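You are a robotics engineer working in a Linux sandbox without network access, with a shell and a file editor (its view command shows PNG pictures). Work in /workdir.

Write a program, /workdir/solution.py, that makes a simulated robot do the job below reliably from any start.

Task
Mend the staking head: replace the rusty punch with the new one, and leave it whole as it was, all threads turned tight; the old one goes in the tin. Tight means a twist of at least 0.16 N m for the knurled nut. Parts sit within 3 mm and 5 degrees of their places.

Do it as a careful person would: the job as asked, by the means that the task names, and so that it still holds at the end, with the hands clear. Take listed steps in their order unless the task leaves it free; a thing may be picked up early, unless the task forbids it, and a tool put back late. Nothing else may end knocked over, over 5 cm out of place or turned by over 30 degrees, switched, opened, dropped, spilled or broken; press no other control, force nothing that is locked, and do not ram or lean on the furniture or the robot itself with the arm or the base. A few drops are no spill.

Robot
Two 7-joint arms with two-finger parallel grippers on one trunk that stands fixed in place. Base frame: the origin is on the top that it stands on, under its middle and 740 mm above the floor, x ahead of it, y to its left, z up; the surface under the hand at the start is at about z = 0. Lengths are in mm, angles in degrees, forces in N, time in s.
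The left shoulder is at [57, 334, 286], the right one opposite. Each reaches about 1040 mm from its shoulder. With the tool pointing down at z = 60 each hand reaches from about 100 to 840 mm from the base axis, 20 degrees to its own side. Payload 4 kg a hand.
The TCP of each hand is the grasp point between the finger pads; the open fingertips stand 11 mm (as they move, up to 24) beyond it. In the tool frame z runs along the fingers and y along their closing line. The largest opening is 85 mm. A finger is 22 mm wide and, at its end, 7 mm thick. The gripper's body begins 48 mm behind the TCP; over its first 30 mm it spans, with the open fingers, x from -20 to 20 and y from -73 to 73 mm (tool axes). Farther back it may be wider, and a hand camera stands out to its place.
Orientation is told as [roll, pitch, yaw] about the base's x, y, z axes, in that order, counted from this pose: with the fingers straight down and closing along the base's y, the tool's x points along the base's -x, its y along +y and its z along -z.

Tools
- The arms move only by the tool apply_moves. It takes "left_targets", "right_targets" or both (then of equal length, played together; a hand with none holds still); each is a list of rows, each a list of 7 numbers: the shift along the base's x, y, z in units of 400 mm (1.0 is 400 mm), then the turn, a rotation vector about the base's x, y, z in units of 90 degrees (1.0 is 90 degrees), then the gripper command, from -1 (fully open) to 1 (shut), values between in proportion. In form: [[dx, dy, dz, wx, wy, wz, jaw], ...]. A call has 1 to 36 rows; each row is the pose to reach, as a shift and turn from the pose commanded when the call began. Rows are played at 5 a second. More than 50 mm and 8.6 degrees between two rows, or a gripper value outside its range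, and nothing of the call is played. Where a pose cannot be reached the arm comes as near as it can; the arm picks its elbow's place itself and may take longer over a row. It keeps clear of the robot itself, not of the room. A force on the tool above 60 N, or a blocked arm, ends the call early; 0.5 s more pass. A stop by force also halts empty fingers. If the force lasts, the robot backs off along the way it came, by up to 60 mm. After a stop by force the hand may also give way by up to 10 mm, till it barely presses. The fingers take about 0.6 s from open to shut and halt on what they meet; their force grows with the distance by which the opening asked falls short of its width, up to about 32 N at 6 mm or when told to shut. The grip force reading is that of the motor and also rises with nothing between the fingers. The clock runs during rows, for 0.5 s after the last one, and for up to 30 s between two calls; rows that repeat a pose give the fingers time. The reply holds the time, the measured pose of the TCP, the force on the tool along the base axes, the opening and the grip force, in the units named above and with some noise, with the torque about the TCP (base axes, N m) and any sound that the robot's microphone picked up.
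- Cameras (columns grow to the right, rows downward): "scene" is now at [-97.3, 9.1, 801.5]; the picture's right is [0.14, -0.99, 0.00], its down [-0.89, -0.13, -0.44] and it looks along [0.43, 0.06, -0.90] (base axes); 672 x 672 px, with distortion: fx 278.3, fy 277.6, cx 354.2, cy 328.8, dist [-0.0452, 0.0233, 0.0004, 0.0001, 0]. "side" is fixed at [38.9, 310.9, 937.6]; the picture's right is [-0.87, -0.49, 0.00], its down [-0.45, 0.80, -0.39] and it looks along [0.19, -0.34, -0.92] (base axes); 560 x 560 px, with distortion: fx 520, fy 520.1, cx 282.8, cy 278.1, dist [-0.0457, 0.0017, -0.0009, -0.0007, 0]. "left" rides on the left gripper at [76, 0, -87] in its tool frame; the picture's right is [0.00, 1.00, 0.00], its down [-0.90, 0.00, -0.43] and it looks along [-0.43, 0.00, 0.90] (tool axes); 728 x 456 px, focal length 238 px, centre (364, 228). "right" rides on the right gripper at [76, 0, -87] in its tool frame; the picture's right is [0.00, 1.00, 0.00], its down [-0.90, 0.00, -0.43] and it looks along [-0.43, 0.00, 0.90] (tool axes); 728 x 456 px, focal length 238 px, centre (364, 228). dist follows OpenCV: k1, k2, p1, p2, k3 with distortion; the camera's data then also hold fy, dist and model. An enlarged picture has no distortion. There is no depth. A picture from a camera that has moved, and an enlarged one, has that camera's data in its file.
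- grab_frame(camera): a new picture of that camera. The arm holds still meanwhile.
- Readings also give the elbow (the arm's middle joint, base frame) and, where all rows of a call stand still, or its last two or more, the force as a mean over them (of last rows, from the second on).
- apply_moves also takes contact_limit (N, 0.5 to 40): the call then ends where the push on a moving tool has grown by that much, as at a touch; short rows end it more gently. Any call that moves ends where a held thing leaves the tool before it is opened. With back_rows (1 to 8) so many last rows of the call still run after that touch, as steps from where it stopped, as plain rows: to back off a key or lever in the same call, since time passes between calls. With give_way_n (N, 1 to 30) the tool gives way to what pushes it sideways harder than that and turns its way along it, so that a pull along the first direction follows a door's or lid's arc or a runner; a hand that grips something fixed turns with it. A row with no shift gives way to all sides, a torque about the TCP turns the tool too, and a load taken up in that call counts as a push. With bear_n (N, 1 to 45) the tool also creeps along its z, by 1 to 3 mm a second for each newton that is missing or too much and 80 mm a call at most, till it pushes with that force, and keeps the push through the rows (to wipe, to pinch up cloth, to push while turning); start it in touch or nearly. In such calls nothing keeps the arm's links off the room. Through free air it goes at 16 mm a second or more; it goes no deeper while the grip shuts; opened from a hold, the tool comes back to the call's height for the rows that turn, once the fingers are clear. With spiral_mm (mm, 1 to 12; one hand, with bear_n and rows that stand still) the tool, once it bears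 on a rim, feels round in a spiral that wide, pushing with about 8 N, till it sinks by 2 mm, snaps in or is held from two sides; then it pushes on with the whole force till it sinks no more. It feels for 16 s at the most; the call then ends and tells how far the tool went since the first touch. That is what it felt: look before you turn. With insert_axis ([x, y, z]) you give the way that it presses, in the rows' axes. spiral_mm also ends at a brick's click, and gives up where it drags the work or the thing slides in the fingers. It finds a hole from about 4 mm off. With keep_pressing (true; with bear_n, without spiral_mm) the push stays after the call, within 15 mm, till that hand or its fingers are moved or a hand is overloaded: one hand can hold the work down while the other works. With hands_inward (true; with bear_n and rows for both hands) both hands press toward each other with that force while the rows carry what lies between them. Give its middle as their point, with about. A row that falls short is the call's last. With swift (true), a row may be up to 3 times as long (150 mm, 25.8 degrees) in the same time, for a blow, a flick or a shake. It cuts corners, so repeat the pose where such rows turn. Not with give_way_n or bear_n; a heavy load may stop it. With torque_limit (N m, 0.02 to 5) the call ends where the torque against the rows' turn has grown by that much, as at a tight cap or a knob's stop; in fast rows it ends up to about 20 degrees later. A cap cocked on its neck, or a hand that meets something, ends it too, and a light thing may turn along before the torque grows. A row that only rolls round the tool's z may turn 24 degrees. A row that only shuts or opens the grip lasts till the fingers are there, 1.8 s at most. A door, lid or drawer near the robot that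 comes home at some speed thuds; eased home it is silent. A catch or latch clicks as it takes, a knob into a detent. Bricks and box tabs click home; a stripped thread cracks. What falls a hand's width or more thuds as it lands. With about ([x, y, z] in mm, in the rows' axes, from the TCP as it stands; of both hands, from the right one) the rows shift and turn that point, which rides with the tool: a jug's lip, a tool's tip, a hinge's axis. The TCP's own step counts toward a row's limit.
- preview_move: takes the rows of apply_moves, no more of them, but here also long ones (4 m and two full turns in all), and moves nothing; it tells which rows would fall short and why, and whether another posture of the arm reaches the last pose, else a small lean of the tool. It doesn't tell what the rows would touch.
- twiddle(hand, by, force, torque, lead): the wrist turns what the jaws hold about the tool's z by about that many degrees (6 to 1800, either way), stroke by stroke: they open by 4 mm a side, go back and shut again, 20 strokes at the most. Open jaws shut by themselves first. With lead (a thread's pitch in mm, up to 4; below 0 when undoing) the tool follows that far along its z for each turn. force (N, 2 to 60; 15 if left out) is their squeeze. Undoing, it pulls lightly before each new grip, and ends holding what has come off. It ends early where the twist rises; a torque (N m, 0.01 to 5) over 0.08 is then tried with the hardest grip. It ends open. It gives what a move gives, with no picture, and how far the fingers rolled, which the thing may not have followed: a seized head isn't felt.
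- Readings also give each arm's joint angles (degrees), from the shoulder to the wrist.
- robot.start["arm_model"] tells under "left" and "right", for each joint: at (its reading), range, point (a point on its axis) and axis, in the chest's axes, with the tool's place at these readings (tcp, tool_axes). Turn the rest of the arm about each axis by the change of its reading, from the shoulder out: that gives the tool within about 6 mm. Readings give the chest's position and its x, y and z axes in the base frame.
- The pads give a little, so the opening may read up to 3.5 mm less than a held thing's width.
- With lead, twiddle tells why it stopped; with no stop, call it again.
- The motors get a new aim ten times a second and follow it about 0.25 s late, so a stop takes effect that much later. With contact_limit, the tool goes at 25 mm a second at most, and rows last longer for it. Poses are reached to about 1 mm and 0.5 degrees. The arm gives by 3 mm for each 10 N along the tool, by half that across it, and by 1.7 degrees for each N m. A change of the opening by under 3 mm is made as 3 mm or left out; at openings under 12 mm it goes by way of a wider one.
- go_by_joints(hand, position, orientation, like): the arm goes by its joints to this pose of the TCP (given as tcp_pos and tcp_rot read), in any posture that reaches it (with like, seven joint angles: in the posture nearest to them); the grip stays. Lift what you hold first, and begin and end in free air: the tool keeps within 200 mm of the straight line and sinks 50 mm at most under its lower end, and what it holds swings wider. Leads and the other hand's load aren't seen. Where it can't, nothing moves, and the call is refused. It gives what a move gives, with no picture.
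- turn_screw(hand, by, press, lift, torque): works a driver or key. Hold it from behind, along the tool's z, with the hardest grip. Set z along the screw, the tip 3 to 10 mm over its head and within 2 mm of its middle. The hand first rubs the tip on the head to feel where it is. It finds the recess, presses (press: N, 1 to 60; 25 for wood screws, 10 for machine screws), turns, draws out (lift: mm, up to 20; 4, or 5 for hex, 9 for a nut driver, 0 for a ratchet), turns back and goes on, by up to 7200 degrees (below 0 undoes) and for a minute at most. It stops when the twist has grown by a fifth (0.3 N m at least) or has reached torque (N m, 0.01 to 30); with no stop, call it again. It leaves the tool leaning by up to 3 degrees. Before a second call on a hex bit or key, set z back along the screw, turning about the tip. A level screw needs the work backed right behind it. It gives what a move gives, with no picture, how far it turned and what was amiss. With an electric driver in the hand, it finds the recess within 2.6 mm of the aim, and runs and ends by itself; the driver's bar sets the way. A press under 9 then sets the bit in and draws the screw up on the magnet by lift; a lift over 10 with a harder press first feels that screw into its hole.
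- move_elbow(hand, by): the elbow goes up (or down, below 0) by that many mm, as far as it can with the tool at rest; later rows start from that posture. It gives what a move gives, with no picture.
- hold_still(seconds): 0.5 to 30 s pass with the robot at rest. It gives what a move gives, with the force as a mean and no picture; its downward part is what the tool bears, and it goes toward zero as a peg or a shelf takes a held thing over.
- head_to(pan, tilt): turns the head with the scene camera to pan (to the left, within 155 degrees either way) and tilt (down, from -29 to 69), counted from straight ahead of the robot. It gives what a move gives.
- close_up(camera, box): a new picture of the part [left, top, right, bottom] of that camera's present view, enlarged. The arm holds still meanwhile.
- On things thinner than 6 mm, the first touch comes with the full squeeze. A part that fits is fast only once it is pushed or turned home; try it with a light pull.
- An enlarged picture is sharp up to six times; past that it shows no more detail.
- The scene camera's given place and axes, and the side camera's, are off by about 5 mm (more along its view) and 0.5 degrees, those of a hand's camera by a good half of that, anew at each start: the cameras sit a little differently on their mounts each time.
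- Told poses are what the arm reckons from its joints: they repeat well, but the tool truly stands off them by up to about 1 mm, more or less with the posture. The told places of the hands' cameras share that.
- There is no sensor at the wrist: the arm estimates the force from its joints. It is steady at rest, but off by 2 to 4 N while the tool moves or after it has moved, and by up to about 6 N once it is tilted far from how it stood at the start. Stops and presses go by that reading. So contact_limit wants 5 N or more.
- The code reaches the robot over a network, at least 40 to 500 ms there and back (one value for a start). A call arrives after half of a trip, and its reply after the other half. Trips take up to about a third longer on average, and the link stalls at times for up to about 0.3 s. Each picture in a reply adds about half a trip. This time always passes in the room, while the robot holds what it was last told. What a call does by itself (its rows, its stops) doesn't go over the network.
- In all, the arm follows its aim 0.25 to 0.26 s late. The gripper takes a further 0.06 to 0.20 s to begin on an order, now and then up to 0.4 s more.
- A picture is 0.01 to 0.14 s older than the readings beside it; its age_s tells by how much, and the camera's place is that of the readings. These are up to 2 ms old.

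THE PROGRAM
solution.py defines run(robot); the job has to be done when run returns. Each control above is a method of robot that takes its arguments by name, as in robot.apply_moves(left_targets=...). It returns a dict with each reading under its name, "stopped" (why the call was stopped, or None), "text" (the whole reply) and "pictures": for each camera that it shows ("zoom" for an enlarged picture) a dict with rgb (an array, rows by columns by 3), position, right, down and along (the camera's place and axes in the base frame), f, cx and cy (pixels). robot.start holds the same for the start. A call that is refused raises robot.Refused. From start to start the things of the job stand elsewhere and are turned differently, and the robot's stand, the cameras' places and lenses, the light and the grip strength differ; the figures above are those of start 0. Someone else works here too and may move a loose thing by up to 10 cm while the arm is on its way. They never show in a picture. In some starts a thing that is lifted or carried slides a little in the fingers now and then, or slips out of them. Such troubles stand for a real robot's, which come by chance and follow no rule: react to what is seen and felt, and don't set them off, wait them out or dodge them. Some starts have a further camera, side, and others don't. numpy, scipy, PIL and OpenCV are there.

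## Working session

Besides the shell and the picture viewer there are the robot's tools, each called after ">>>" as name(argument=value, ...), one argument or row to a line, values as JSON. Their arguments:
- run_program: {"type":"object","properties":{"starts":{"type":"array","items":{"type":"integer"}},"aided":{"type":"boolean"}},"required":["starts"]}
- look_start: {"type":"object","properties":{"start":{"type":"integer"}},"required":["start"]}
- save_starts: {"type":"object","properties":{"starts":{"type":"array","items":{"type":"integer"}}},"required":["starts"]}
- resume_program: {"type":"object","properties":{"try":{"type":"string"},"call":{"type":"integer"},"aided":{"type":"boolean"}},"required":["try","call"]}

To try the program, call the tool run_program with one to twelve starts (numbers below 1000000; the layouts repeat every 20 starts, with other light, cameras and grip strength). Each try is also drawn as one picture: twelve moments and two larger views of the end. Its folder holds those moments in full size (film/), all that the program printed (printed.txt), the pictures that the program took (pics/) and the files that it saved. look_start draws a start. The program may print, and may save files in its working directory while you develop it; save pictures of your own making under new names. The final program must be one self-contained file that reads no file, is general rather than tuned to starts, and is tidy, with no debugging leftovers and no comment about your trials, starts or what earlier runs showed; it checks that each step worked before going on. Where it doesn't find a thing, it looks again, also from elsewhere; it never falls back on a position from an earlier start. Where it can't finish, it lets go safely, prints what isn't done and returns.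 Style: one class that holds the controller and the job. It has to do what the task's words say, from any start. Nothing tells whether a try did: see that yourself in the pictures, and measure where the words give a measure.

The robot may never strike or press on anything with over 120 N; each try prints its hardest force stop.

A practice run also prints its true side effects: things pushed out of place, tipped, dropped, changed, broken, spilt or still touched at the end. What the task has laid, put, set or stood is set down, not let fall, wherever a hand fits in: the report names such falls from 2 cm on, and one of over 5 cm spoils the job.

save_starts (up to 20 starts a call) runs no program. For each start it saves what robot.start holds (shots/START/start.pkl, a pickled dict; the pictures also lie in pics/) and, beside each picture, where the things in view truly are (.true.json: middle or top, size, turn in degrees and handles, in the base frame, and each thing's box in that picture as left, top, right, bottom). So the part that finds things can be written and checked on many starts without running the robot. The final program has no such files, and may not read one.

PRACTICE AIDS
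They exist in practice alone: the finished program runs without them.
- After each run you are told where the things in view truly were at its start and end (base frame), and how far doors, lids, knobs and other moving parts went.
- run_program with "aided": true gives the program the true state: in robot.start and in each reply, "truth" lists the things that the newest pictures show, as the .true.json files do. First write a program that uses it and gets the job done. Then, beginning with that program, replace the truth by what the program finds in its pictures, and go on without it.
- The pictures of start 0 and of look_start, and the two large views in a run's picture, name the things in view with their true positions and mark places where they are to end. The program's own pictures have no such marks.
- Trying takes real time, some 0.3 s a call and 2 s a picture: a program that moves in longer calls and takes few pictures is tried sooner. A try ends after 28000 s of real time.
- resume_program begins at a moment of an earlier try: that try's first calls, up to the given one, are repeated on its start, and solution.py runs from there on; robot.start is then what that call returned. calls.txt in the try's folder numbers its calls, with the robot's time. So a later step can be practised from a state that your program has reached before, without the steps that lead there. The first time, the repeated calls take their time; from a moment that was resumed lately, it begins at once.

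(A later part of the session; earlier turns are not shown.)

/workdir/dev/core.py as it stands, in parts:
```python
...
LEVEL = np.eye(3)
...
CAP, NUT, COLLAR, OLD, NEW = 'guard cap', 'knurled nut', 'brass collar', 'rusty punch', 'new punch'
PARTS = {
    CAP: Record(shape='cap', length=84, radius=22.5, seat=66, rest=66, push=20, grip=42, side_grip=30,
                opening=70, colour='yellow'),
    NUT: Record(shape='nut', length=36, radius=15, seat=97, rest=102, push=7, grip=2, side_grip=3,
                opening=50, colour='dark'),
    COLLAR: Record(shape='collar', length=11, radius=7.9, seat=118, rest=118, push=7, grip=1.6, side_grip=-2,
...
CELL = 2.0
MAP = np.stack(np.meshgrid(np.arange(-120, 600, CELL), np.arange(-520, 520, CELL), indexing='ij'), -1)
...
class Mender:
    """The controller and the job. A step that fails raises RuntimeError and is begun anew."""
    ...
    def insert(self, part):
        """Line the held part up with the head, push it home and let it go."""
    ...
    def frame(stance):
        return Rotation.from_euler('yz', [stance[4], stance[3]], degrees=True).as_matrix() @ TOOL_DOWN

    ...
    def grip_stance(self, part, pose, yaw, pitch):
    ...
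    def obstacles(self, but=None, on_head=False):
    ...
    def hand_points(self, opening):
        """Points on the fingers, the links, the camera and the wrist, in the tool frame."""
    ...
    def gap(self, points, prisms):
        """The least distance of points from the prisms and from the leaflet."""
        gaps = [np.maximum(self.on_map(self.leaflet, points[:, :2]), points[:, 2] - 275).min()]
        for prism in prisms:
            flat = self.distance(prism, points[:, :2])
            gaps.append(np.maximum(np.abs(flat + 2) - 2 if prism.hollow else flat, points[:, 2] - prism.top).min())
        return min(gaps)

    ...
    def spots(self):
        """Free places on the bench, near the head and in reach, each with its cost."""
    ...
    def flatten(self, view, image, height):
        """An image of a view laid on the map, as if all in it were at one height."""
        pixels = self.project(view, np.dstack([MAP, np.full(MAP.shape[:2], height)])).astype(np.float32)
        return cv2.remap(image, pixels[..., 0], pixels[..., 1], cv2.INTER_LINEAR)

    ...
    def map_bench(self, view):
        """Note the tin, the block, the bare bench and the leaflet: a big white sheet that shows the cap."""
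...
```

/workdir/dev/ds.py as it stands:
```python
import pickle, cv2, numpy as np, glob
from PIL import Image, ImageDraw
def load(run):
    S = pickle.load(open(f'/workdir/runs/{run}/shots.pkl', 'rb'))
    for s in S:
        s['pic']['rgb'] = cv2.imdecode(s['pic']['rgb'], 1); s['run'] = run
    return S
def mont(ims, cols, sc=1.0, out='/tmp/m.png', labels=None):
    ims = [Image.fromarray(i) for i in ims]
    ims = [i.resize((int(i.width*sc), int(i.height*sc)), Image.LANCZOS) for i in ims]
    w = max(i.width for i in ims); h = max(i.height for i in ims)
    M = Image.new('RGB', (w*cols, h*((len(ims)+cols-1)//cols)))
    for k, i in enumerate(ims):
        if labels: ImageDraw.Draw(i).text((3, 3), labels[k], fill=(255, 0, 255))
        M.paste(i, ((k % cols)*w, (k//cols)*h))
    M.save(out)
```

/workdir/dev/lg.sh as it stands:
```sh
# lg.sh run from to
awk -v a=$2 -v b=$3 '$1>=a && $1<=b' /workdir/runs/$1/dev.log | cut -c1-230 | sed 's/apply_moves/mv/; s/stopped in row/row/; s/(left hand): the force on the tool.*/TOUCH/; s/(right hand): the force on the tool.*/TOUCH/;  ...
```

View /tmp/m.png

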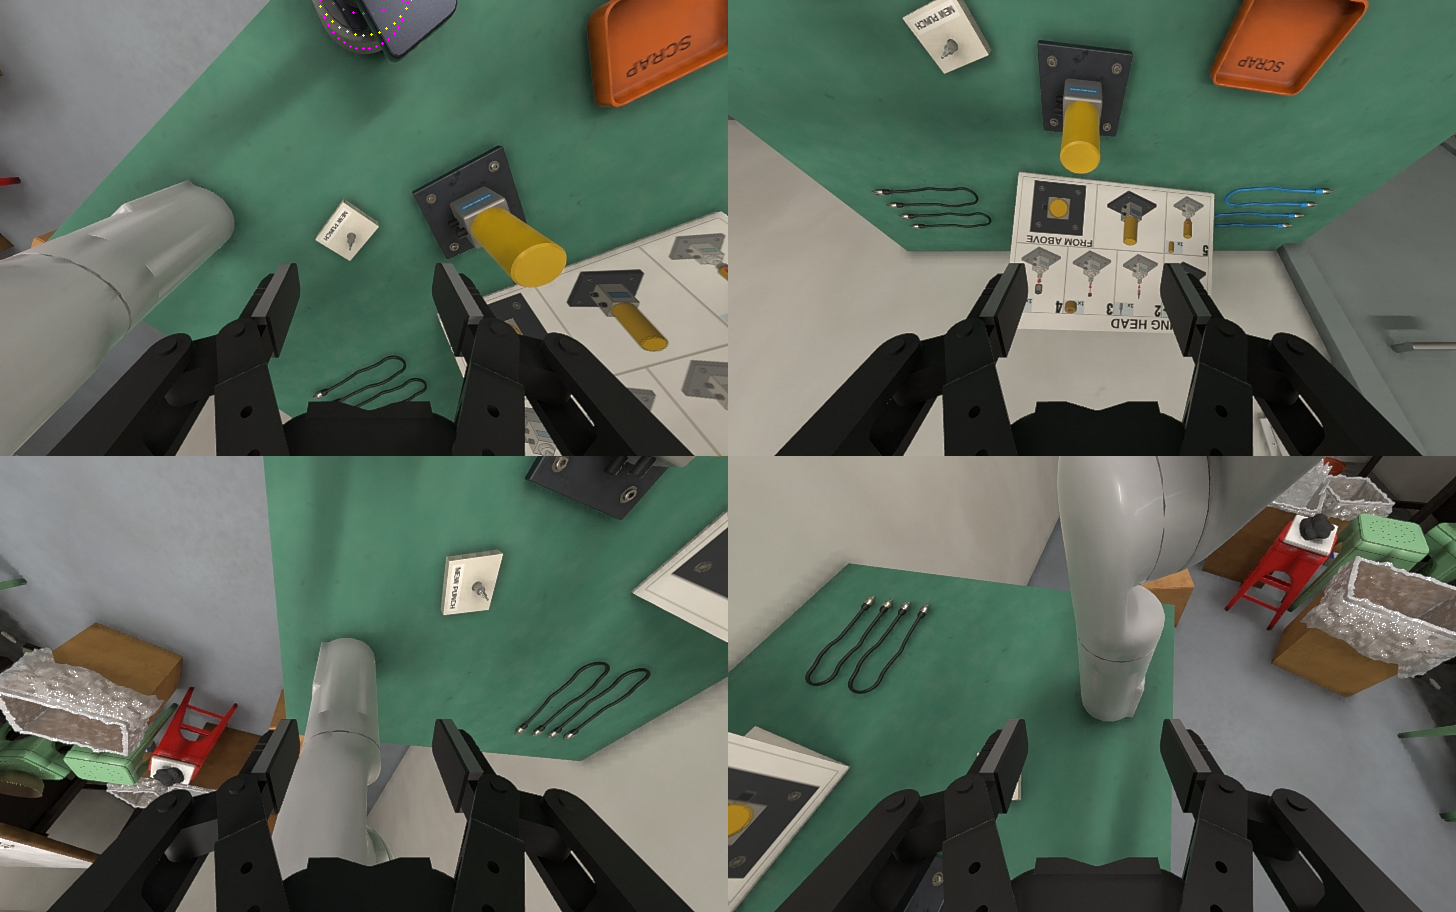

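```bash
cd /workdir && grep -n "=====\|SEARCH\|found\|SLID\|RAISED\|sightings" runs/020_start9/dev.log | cut -c1-200; sh dev/lg.sh 020_start9 145 200
```

```text
1:0 t0 r ===== find the head, the tin and the new punch
21:23 t34 r ===== take off the guard cap
40:40 t62 r ===== take off the knurled nut
81:78 t199 r ===== take off the brass collar
100:95 t226 r ===== put the rusty punch in the tin
119:114 t253 r ===== fit the new punch
153:149 t304 l ===== fit the brass collar
230:232 t416 r ===== fit the knurled nut
262:259 t562 r ===== fit the guard cap
289:282 t598 r ===== take the hands away
145 t301 l mv [156.9,-65.7,130.9,99.9,0.2] w 28.4 F [-0.3,0.7,-0.2]   
147 t302 l mv [157.6,-65.0,204.4,90.1,-0.2] w 28.4 F [-2.5,0.7,-0.2]   
148 t304 l mv [157.2,-65.0,203.4,90.1,0.0] w 70.0 F [-0.5,1.2,-1.1]   
149 t304 l   fit v28 ['holder'] n 1 reach 6 at [157.2,-65.3,0.6] axis [0,0,1.0] moved [0,-0.5,0.6] q 0.73 0.2s
149 t304 l   fit v28 ['punch'] n 9 reach 0.5 at [157.1,-66.1,95.9] axis [0,1.0] moved [0,-0.7,1.3] q 0.66 0.1s
149 t304 l ===== fit the brass collar
151 t309 l mv [379.9,470.3,380.1,-156.2,0.1] w 70.0 F [-1.2,1.7,-2.0]   
153 t311 r mv [359.1,-370.5,189.2,165.1,-0.2] w 28.4 F [0.1,-1.6,-0.8]   
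154 t313 r mv [359.6,-370.1,86.0,165.0,0.1] w 32.0 F [-0.6,-0.6,-0.2]   
155 t313 r   fit v29 ['collar'] n 1 reach 22 at [359.6,-369.9,1.3] axis [0.01,0,1.0] moved [0.3,0.2,0.2] q 0.81 0.2s
156 t314 r mv [359.7,-370.1,85.7,165.0,0.2] w 32.5 F [0,-0.6,-0.2]   
157 t318 r mv [358.8,-369.8,28.7,165.0,0.1] w 32.5 F [1.2,-0.9,2.3] {'cl': 8} row 16 TOUCH
158 t319 r mv [360,-369.5,28.9,165.1,-0.3] w 32.5 F [-0.3,0,5.8] {'cl': 8}  
159 t319 r   fit v30 ['collar'] n 1 reach 4 at [359.8,-370.1,1.3] axis [0,0,1.0] moved [0.2,-0.2,0.1] q 0.83 0.2s
160 t322 r mv [359.9,-370.1,187.2,165.0,-0.2] w 32.5 F [-0.5,-0.4,0.4]   
162 t323 r mv [360.1,-370.1,189.1,165.0,-0.3] w 32.5 F [-0.8,-0.7,-0.4]   
163 t325 r mv [359.3,-369.2,85.9,165.0,0.1] w 32.0 F [-0.7,-0.9,0.2]   
164 t325 r   fit v31 ['collar'] n 1 reach 22 at [359.3,-370.1,1.3] axis [0.01,0,1.0] moved [-0.3,-0.2,0.1] q 0.85 0.2s
165 t326 r mv [359.3,-370.6,86.4,165.0,0.2] w 32.5 F [-0.6,-0.7,0.8]   
166 t330 r mv [359.1,-369.9,29.1,165.0,0.2] w 32.5 F [1.0,-0.7,2.7] {'cl': 8} row 16 TOUCH
167 t331 r mv [359.4,-369.8,28.8,165.1,-0.2] w 32.5 F [-0.1,-1.5,6.4] {'cl': 8}  
168 t331 r   fit v32 ['collar'] n 1 reach 4 at [359.7,-370.1,1.5] axis [0,1.0] moved [0.4,0,0.2] q 0.81 0.2s
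169 t334 r mv [359.4,-369.9,187.1,165.1,-0.2] w 32.5 F [-0.2,-1.7,-0.3]   
171 t336 r mv [359.4,-370.1,188.8,165.0,-0.3] w 32.5 F [-0.7,-1.8,0.1]   
172 t337 r mv [358.5,-370.4,86.0,165.0,-0.1] w 32.0 F [0.3,-0.5,-0.2]   
173 t337 r   fit v33 ['collar'] n 1 reach 22 at [359.3,-370,1.2] axis [0.01,0,1.0] moved [0.1,0.1,-0.1] q 0.82 0.2s
174 t338 r mv [360.2,-369.3,86.5,165.0,0.5] w 32.5 F [0.5,-0.2,0.5]   
175 t342 r mv [359.9,-370.7,29.0,165.0,0.0] w 32.5 F [-0.3,-0.5,2.5] {'cl': 8} row 16 TOUCH
176 t343 r mv [359.8,-370.2,28.7,164.9,0.2] w 32.5 F [0.4,-2.6,5.8] {'cl': 8}  
177 t343 r   fit v34 ['collar'] n 1 reach 4 at [359.6,-370.1,1.5] axis [0,0,1.0] moved [0.3,-0.1,0.3] q 0.81 0.2s
178 t346 r mv [359.2,-370.1,187.2,164.9,-0.2] w 32.5 F [0.6,-0.4,-0.2]   
180 t348 r mv [359.6,-370.1,188.7,164.9,-0.2] w 32.5 F [0.2,-1.2,-0.8]   
181 t349 r mv [358.9,-369.6,86.6,164.8,0.2] w 32.5 F [0.1,-0.3,-0.3]   
182 t349 r   fit v35 ['collar'] n 1 reach 22 at [359.1,-370.1,1.3] axis [0.01,0,1.0] moved [-0.2,-0.1,0.1] q 0.82 0.2s
183 t350 r mv [359.0,-369.6,86.8,164.9,0.2] w 32.5 F [0.2,0,-0.1]   
184 t355 r mv [360,-370.5,28.9,165.3,-0.2] w 32.5 F [-0.3,-2.1,1.5] {'cl': 8} row 16 TOUCH
185 t356 r mv [358.9,-370.5,28.8,164.9,0.4] w 32.5 F [1.0,-1.2,4.0] {'cl': 8}  
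186 t356 r   fit v36 ['collar'] n 1 reach 4 at [359.5,-370.1,1.5] axis [0,0,1.0] moved [0.4,-0.1,0.3] q 0.82 0.2s
187 t358 r mv [358.8,-370.4,187.6,164.9,0.2] w 32.0 F [0.7,-1.5,0.5]   
189 t360 r mv [358.8,-369.7,188.4,164.9,0.0] w 32.5 F [1.0,-2.0,0.4]   
190 t362 r mv [359.2,-370.6,86.2,164.9,-0.1] w 32.0 F [0.4,-2.0,0.5]   
191 t362 r   fit v37 ['collar'] n 1 reach 22 at [358.8,-370,1.4] axis [0.01,0,1.0] moved [-0.3,0,0.1] q 0.83 0.2s
192 t363 r mv [359.0,-369.6,86.5,165.4,0.0] w 32.5 F [0.6,-1.9,-0.5]   
193 t366 r mv [359.1,-370.3,28.8,164.9,0.1] w 32.5 F [0.7,-1.6,4.4] {'cl': 8}  
194 t367 r mv [359.3,-370.2,28.7,164.9,-0.1] w 32.5 F [-0.1,-0.6,8.1] {'cl': 8}  
195 t367 r   fit v38 ['collar'] n 1 reach 4 at [359.2,-370,1.5] axis [0,0,1.0] moved [0.4,0,0.2] q 0.82 0.2s
196 t370 r mv [358.9,-370.1,185.9,164.9,-0.1] w 32.5 F [0.5,-1.0,0.0]   
197 t371 r mv [359.2,-370.4,189.2,164.9,-0.1] w 32.5 F [0.2,-1.7,0.0]   
199 t373 r mv [379.2,-469.4,379.8,156.4,-0.2] w 32.5 F [0.3,-1.3,-0.2]   
```

View /workdir/runs/020_start9/film.png

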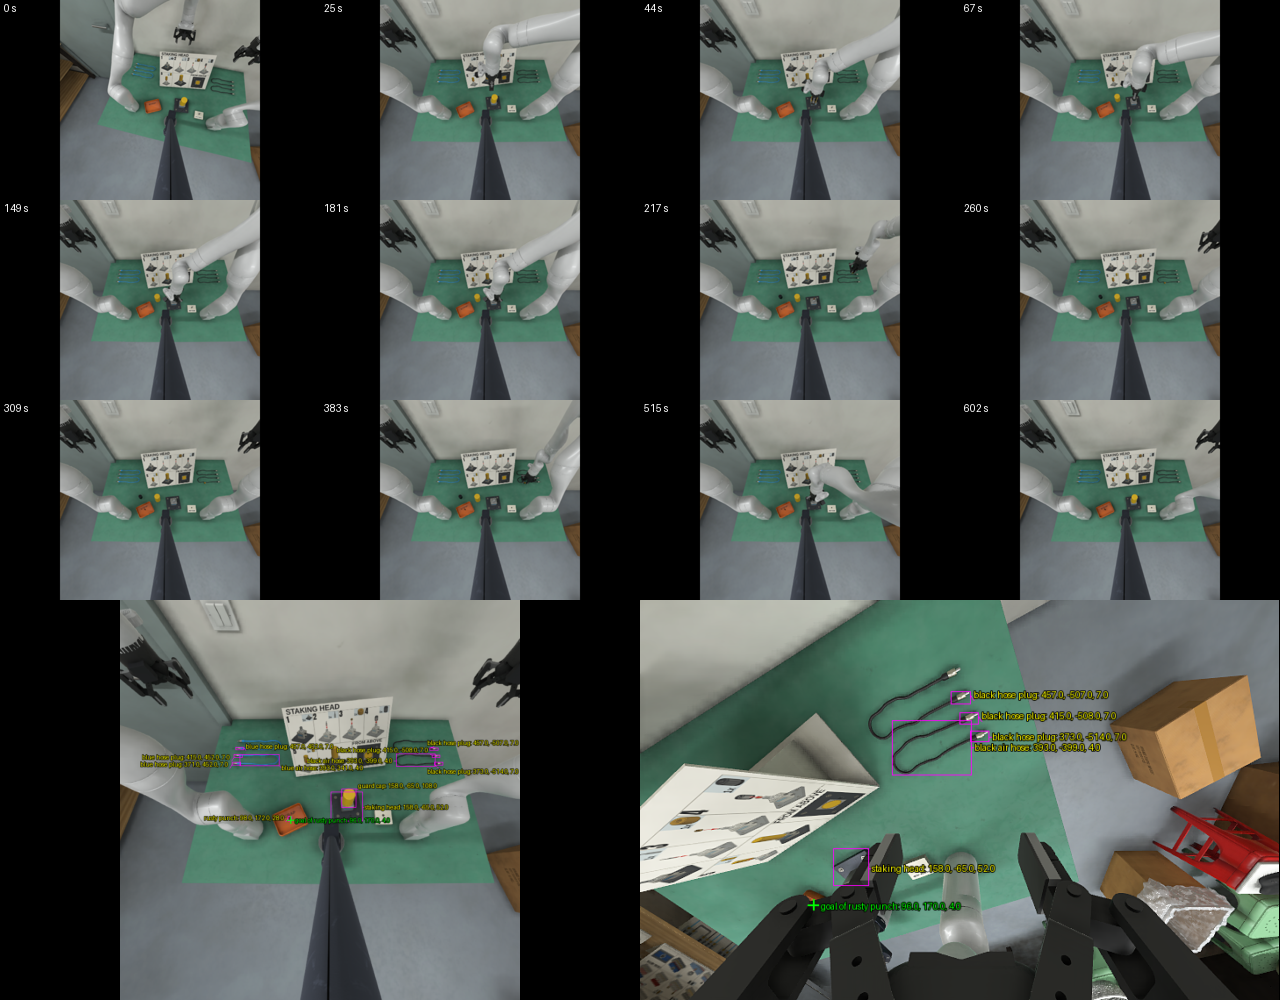

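```bash
cd /workdir && cat > dev/st.py <<'E'
import sys, pickle, glob, importlib, numpy as np, cv2
sys.path.insert(0,'/workdir/dev')
import core
from core import *
from ds import mont
def state(path):
    m=core.Mender.__new__(core.Mender); m.__dict__.update(pickle.load(open('/workdir/runs/'+path,'rb'))); return m
def states(run): return sorted((p.split('runs/')[1] for p in glob.glob(f'/workdir/runs/{run}/state_*.pkl')), key=lambda p:int(p.split('_')[-1][:-4]))
def px(xy): 
    i=(np.array(xy[:2])-MAP[0,0])/CELL; return (int(round(MAP.shape[1]-1-i[1])), int(round(MAP.shape[0]-1-i[0])))
def show(im): return np.ascontiguousarray(im[::-1,::-1])
E
cat > dev/t11.py <<'E'
from st import *
ims=[]
for r in sys.argv[1:]:
    m=state(states(r)[0]); v=m.first_view
    m.map_bench(v)
    im=m.flatten(v,v.rgb,0).copy(); im[m.free==0]=(im[m.free==0]*0.5+[127,0,127]).astype(np.uint8); im=show(im)
    for part in (CAP,NUT,COLLAR):
        c,s=m.spots()[0]; m.stack.remove(part); m.places[part]=(np.r_[s,0],LEVEL); cv2.circle(im,px(s),int(PARTS[part].radius/2),(255,255,0),-1); cv2.putText(im,'%d'%c,px(s+[-15,-20]),0,0.35,(255,255,255))
    ims.append(im)
mont(ims,3,labels=sys.argv[1:])
E
cd dev; python3 t11.py 020_start3 020_start5 020_start6 020_start8 020_start9 020_start10 020_start12 020_start13 020_start14 020_start15 020_start16 020_start18
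```

```text
(no output)
```

View /tmp/m.png

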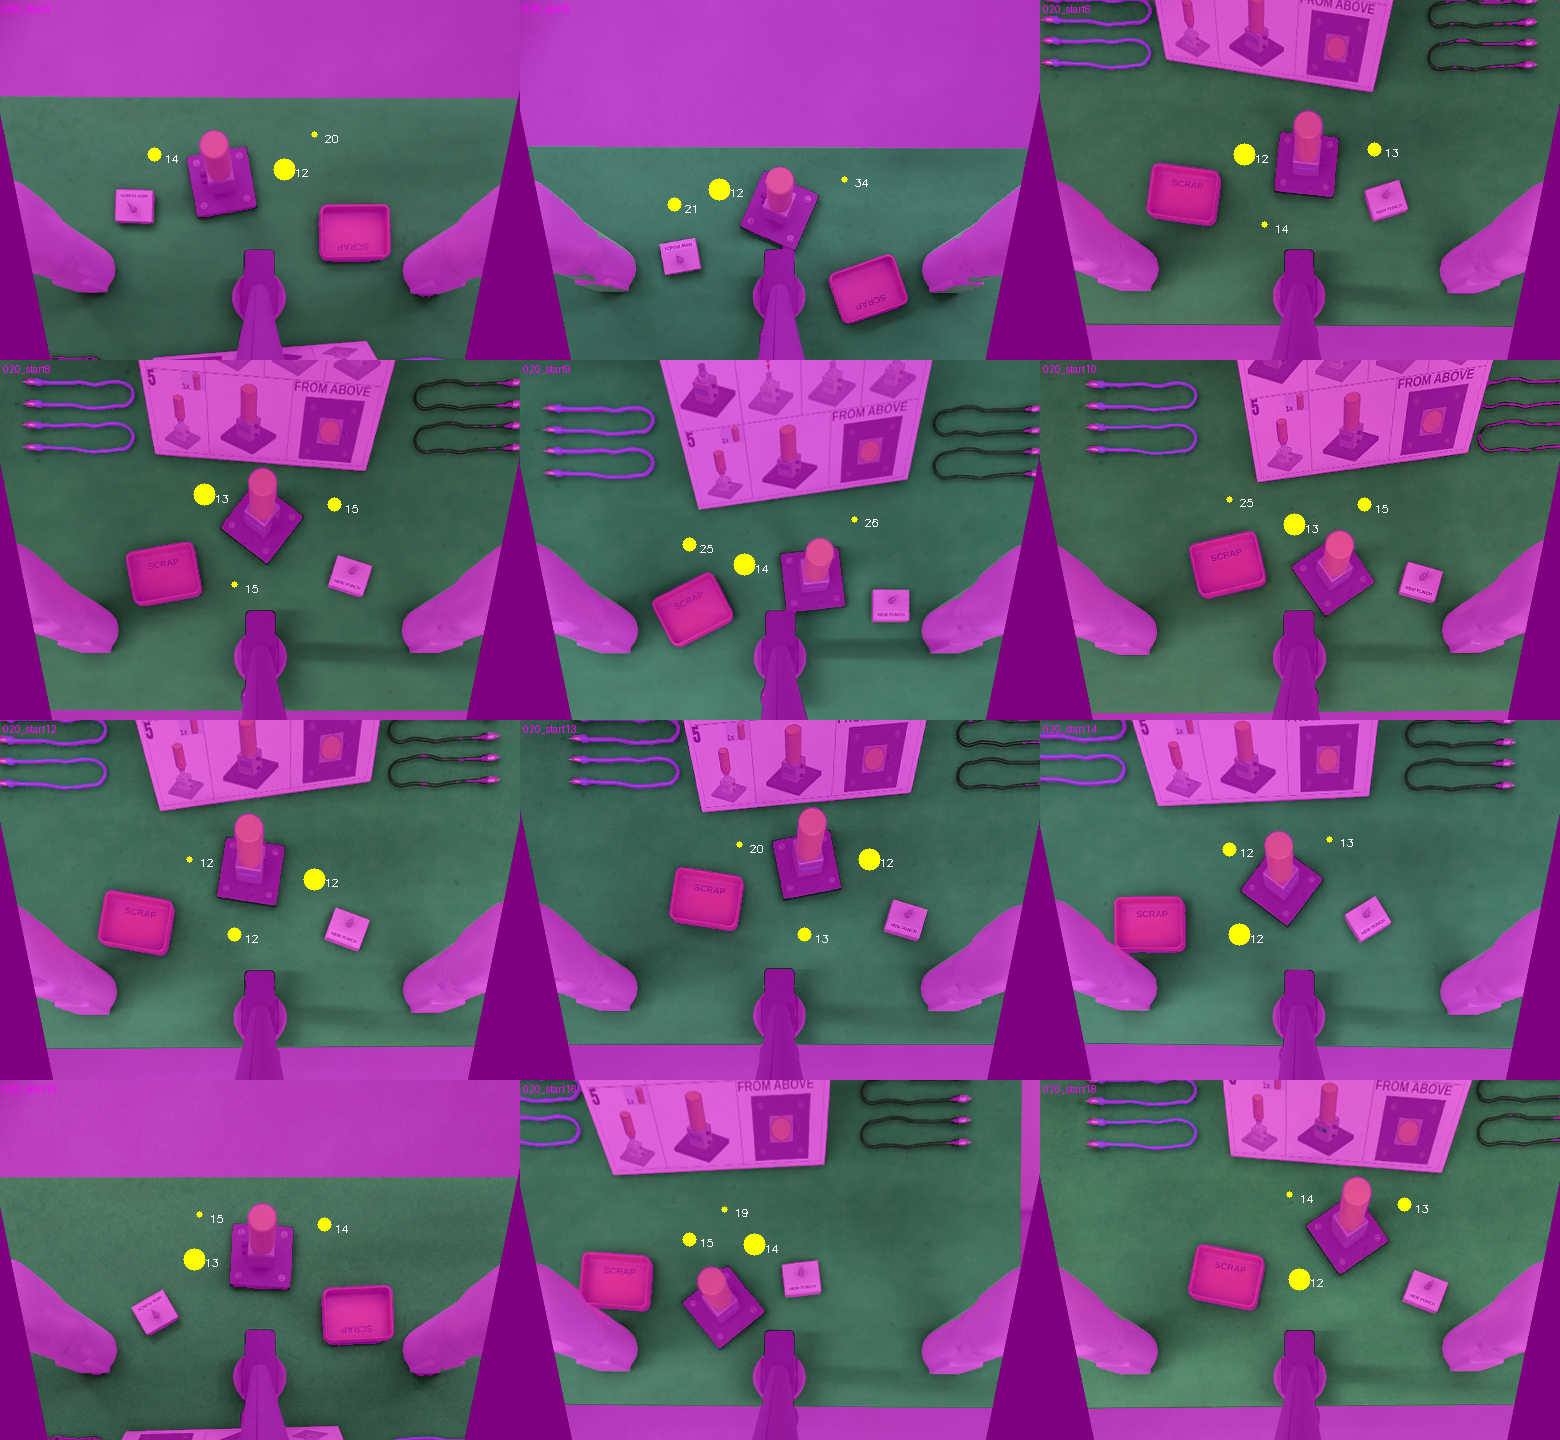

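```bash
cd /workdir/dev && cat > /tmp/t.py <<'E'
import sys; sys.path.insert(0,'/workdir/dev')
from st import *
import json
m=state('020_start6/state_23.pkl'); v=m.first_view; print(v.eye)
j=json.load(open('/workdir/runs/021_start6/pics/031_right.json')); R=np.array([j['right'],j['down'],j['along']]); e=np.array(j['position'])
for uv,fl in (((403,60),(100,-31)),((458,7),(100,29))):
    d=np.r_[(np.array(uv)-[j['cx'],j['cy']])/j['f'],1]@R; d2=np.r_[fl,0]-v.eye
    t=np.linalg.lstsq(np.c_[d,-d2],v.eye-e,rcond=None)[0]; print(e+d*t[0], v.eye+d2*t[1])
m=state(states('020_start8')[-2]); print(states('020_start8'))
m=state('020_start8/state_124.pkl'); pose=m.places[OLD]; print(pose, m.tin, m.head)
h=np.degrees(np.arctan2(pose[1][1,2],pose[1][0,2]))
for yaw in (h,h+180):
    for p in (0,20,40,60,-15,-30):
        s=m.grip_stance(OLD,pose,yaw,p)
        for op in (28,18):
            P=s[:3]+m.hand_points(op)@m.frame(s).T
            print(round(yaw),p,op,[round(m.gap(P,[o])) for o in m.obstacles(OLD)])
E
python3 /tmp/t.py
```

```text
[-1.06008885e+02 -5.64639087e-01  7.96600000e+02]
[ 75.85632289 -21.14509681 111.39218236] [ 71.43300177 -26.77956601 110.46354019]
[ 72.22256857  25.22160903 108.63199059] [ 71.92871304  24.97144819 108.5467122 ]
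['020_start8/state_23.pkl', '020_start8/state_40.pkl', '020_start8/state_78.pkl', '020_start8/state_95.pkl', '020_start8/state_124.pkl']
(array([209.21435492,  96.23821204,   5.21311912]), array([[-3.53025632e-01,  4.49245512e-03, -9.35602865e-01],
       [-9.35613647e-01, -1.78779963e-03,  3.53021115e-01],
       [-8.67389363e-05,  9.99988311e-01,  4.83434141e-03]])) namespace(at=array([167.75320435, 188.68331909]), top=25.0, half=array([55., 40.]), radius=10, axes=array([[-0.1888474 , -0.98200645],
       [ 0.98200645, -0.1888474 ]]), hollow=True) [270.67737149  -2.6883528    1.17176517]
159 0 28 [39, 105, 2, 36, -1, 105, 81, 105, 105, 35, 37, 105, -19, 59, 105]
159 0 18 [41, 105, 5, 36, 3, 105, 82, 105, 105, 35, 37, 105, -19, 61, 105]
159 20 28 [49, 139, 3, 60, -2, 68, 58, 91, 139, 58, 61, 139, -21, 71, 139]
159 20 18 [48, 139, 4, 60, 1, 68, 60, 91, 139, 58, 61, 139, -21, 72, 139]
159 40 28 [48, 180, 4, 82, -1, 66, 48, 69, 180, 87, 96, 180, -19, 84, 180]
159 40 18 [50, 180, 4, 82, -1, 67, 50, 69, 180, 87, 96, 180, -19, 84, 180]
159 60 28 [49, 183, 3, 83, -2, 58, 48, 69, 183, 91, 100, 183, -20, 95, 183]
159 60 18 [50, 185, 5, 84, -2, 60, 50, 69, 185, 93, 102, 185, -19, 96, 185]
159 -15 28 [32, 74, 4, 20, -1, 74, 74, 74, 74, 34, 15, 74, -6, 53, 74]
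159 -15 18 [33, 74, 6, 20, 3, 74, 74, 74, 74, 34, 15, 74, -6, 54, 74]
159 -30 28 [11, 11, 7, 11, 0, 11, 11, 11, 11, 11, 11, 11, 7, 11, 11]
159 -30 18 [11, 11, 7, 11, 4, 11, 11, 11, 11, 11, 11, 11, 7, 11, 11]
339 0 28 [39, 159, 2, 57, -1, 80, 65, 119, 159, 68, 77, 159, -19, 59, 159]
339 0 18 [41, 159, 5, 57, 3, 80, 65, 119, 159, 68, 77, 159, -19, 61, 159]
339 20 28 [29, 53, 5, 29, -1, 53, 53, 53, 53, 37, 41, 53, -2, 51, 53]
339 20 18 [31, 53, 6, 29, 4, 53, 53, 53, 53, 37, 41, 53, -2, 53, 53]
339 40 28 [0, 0, 0, 0, 0, 0, 0, 0, 0, 0, 0, 0, 0, 0, 0]
339 40 18 [0, 0, 0, 0, 0, 0, 0, 0, 0, 0, 0, 0, 0, 0, 0]
339 60 28 [0, 0, 0, -15, 0, 0, 0, 0, 0, -7, 0, 0, 0, 0, 0]
339 60 18 [0, 0, 0, -14, 0, 0, 0, 0, 0, -6, 0, 0, 0, 0, 0]
339 -15 28 [47, 176, 3, 71, -2, 68, 63, 98, 176, 82, 91, 176, -20, 68, 176]
339 -15 18 [47, 176, 5, 72, 1, 68, 64, 98, 176, 82, 91, 176, -20, 69, 176]
339 -30 28 [48, 179, 4, 82, -1, 63, 51, 72, 183, 90, 99, 183, -21, 77, 183]
339 -30 18 [50, 181, 4, 84, 0, 63, 53, 72, 185, 93, 102, 185, -20, 78, 185]
```

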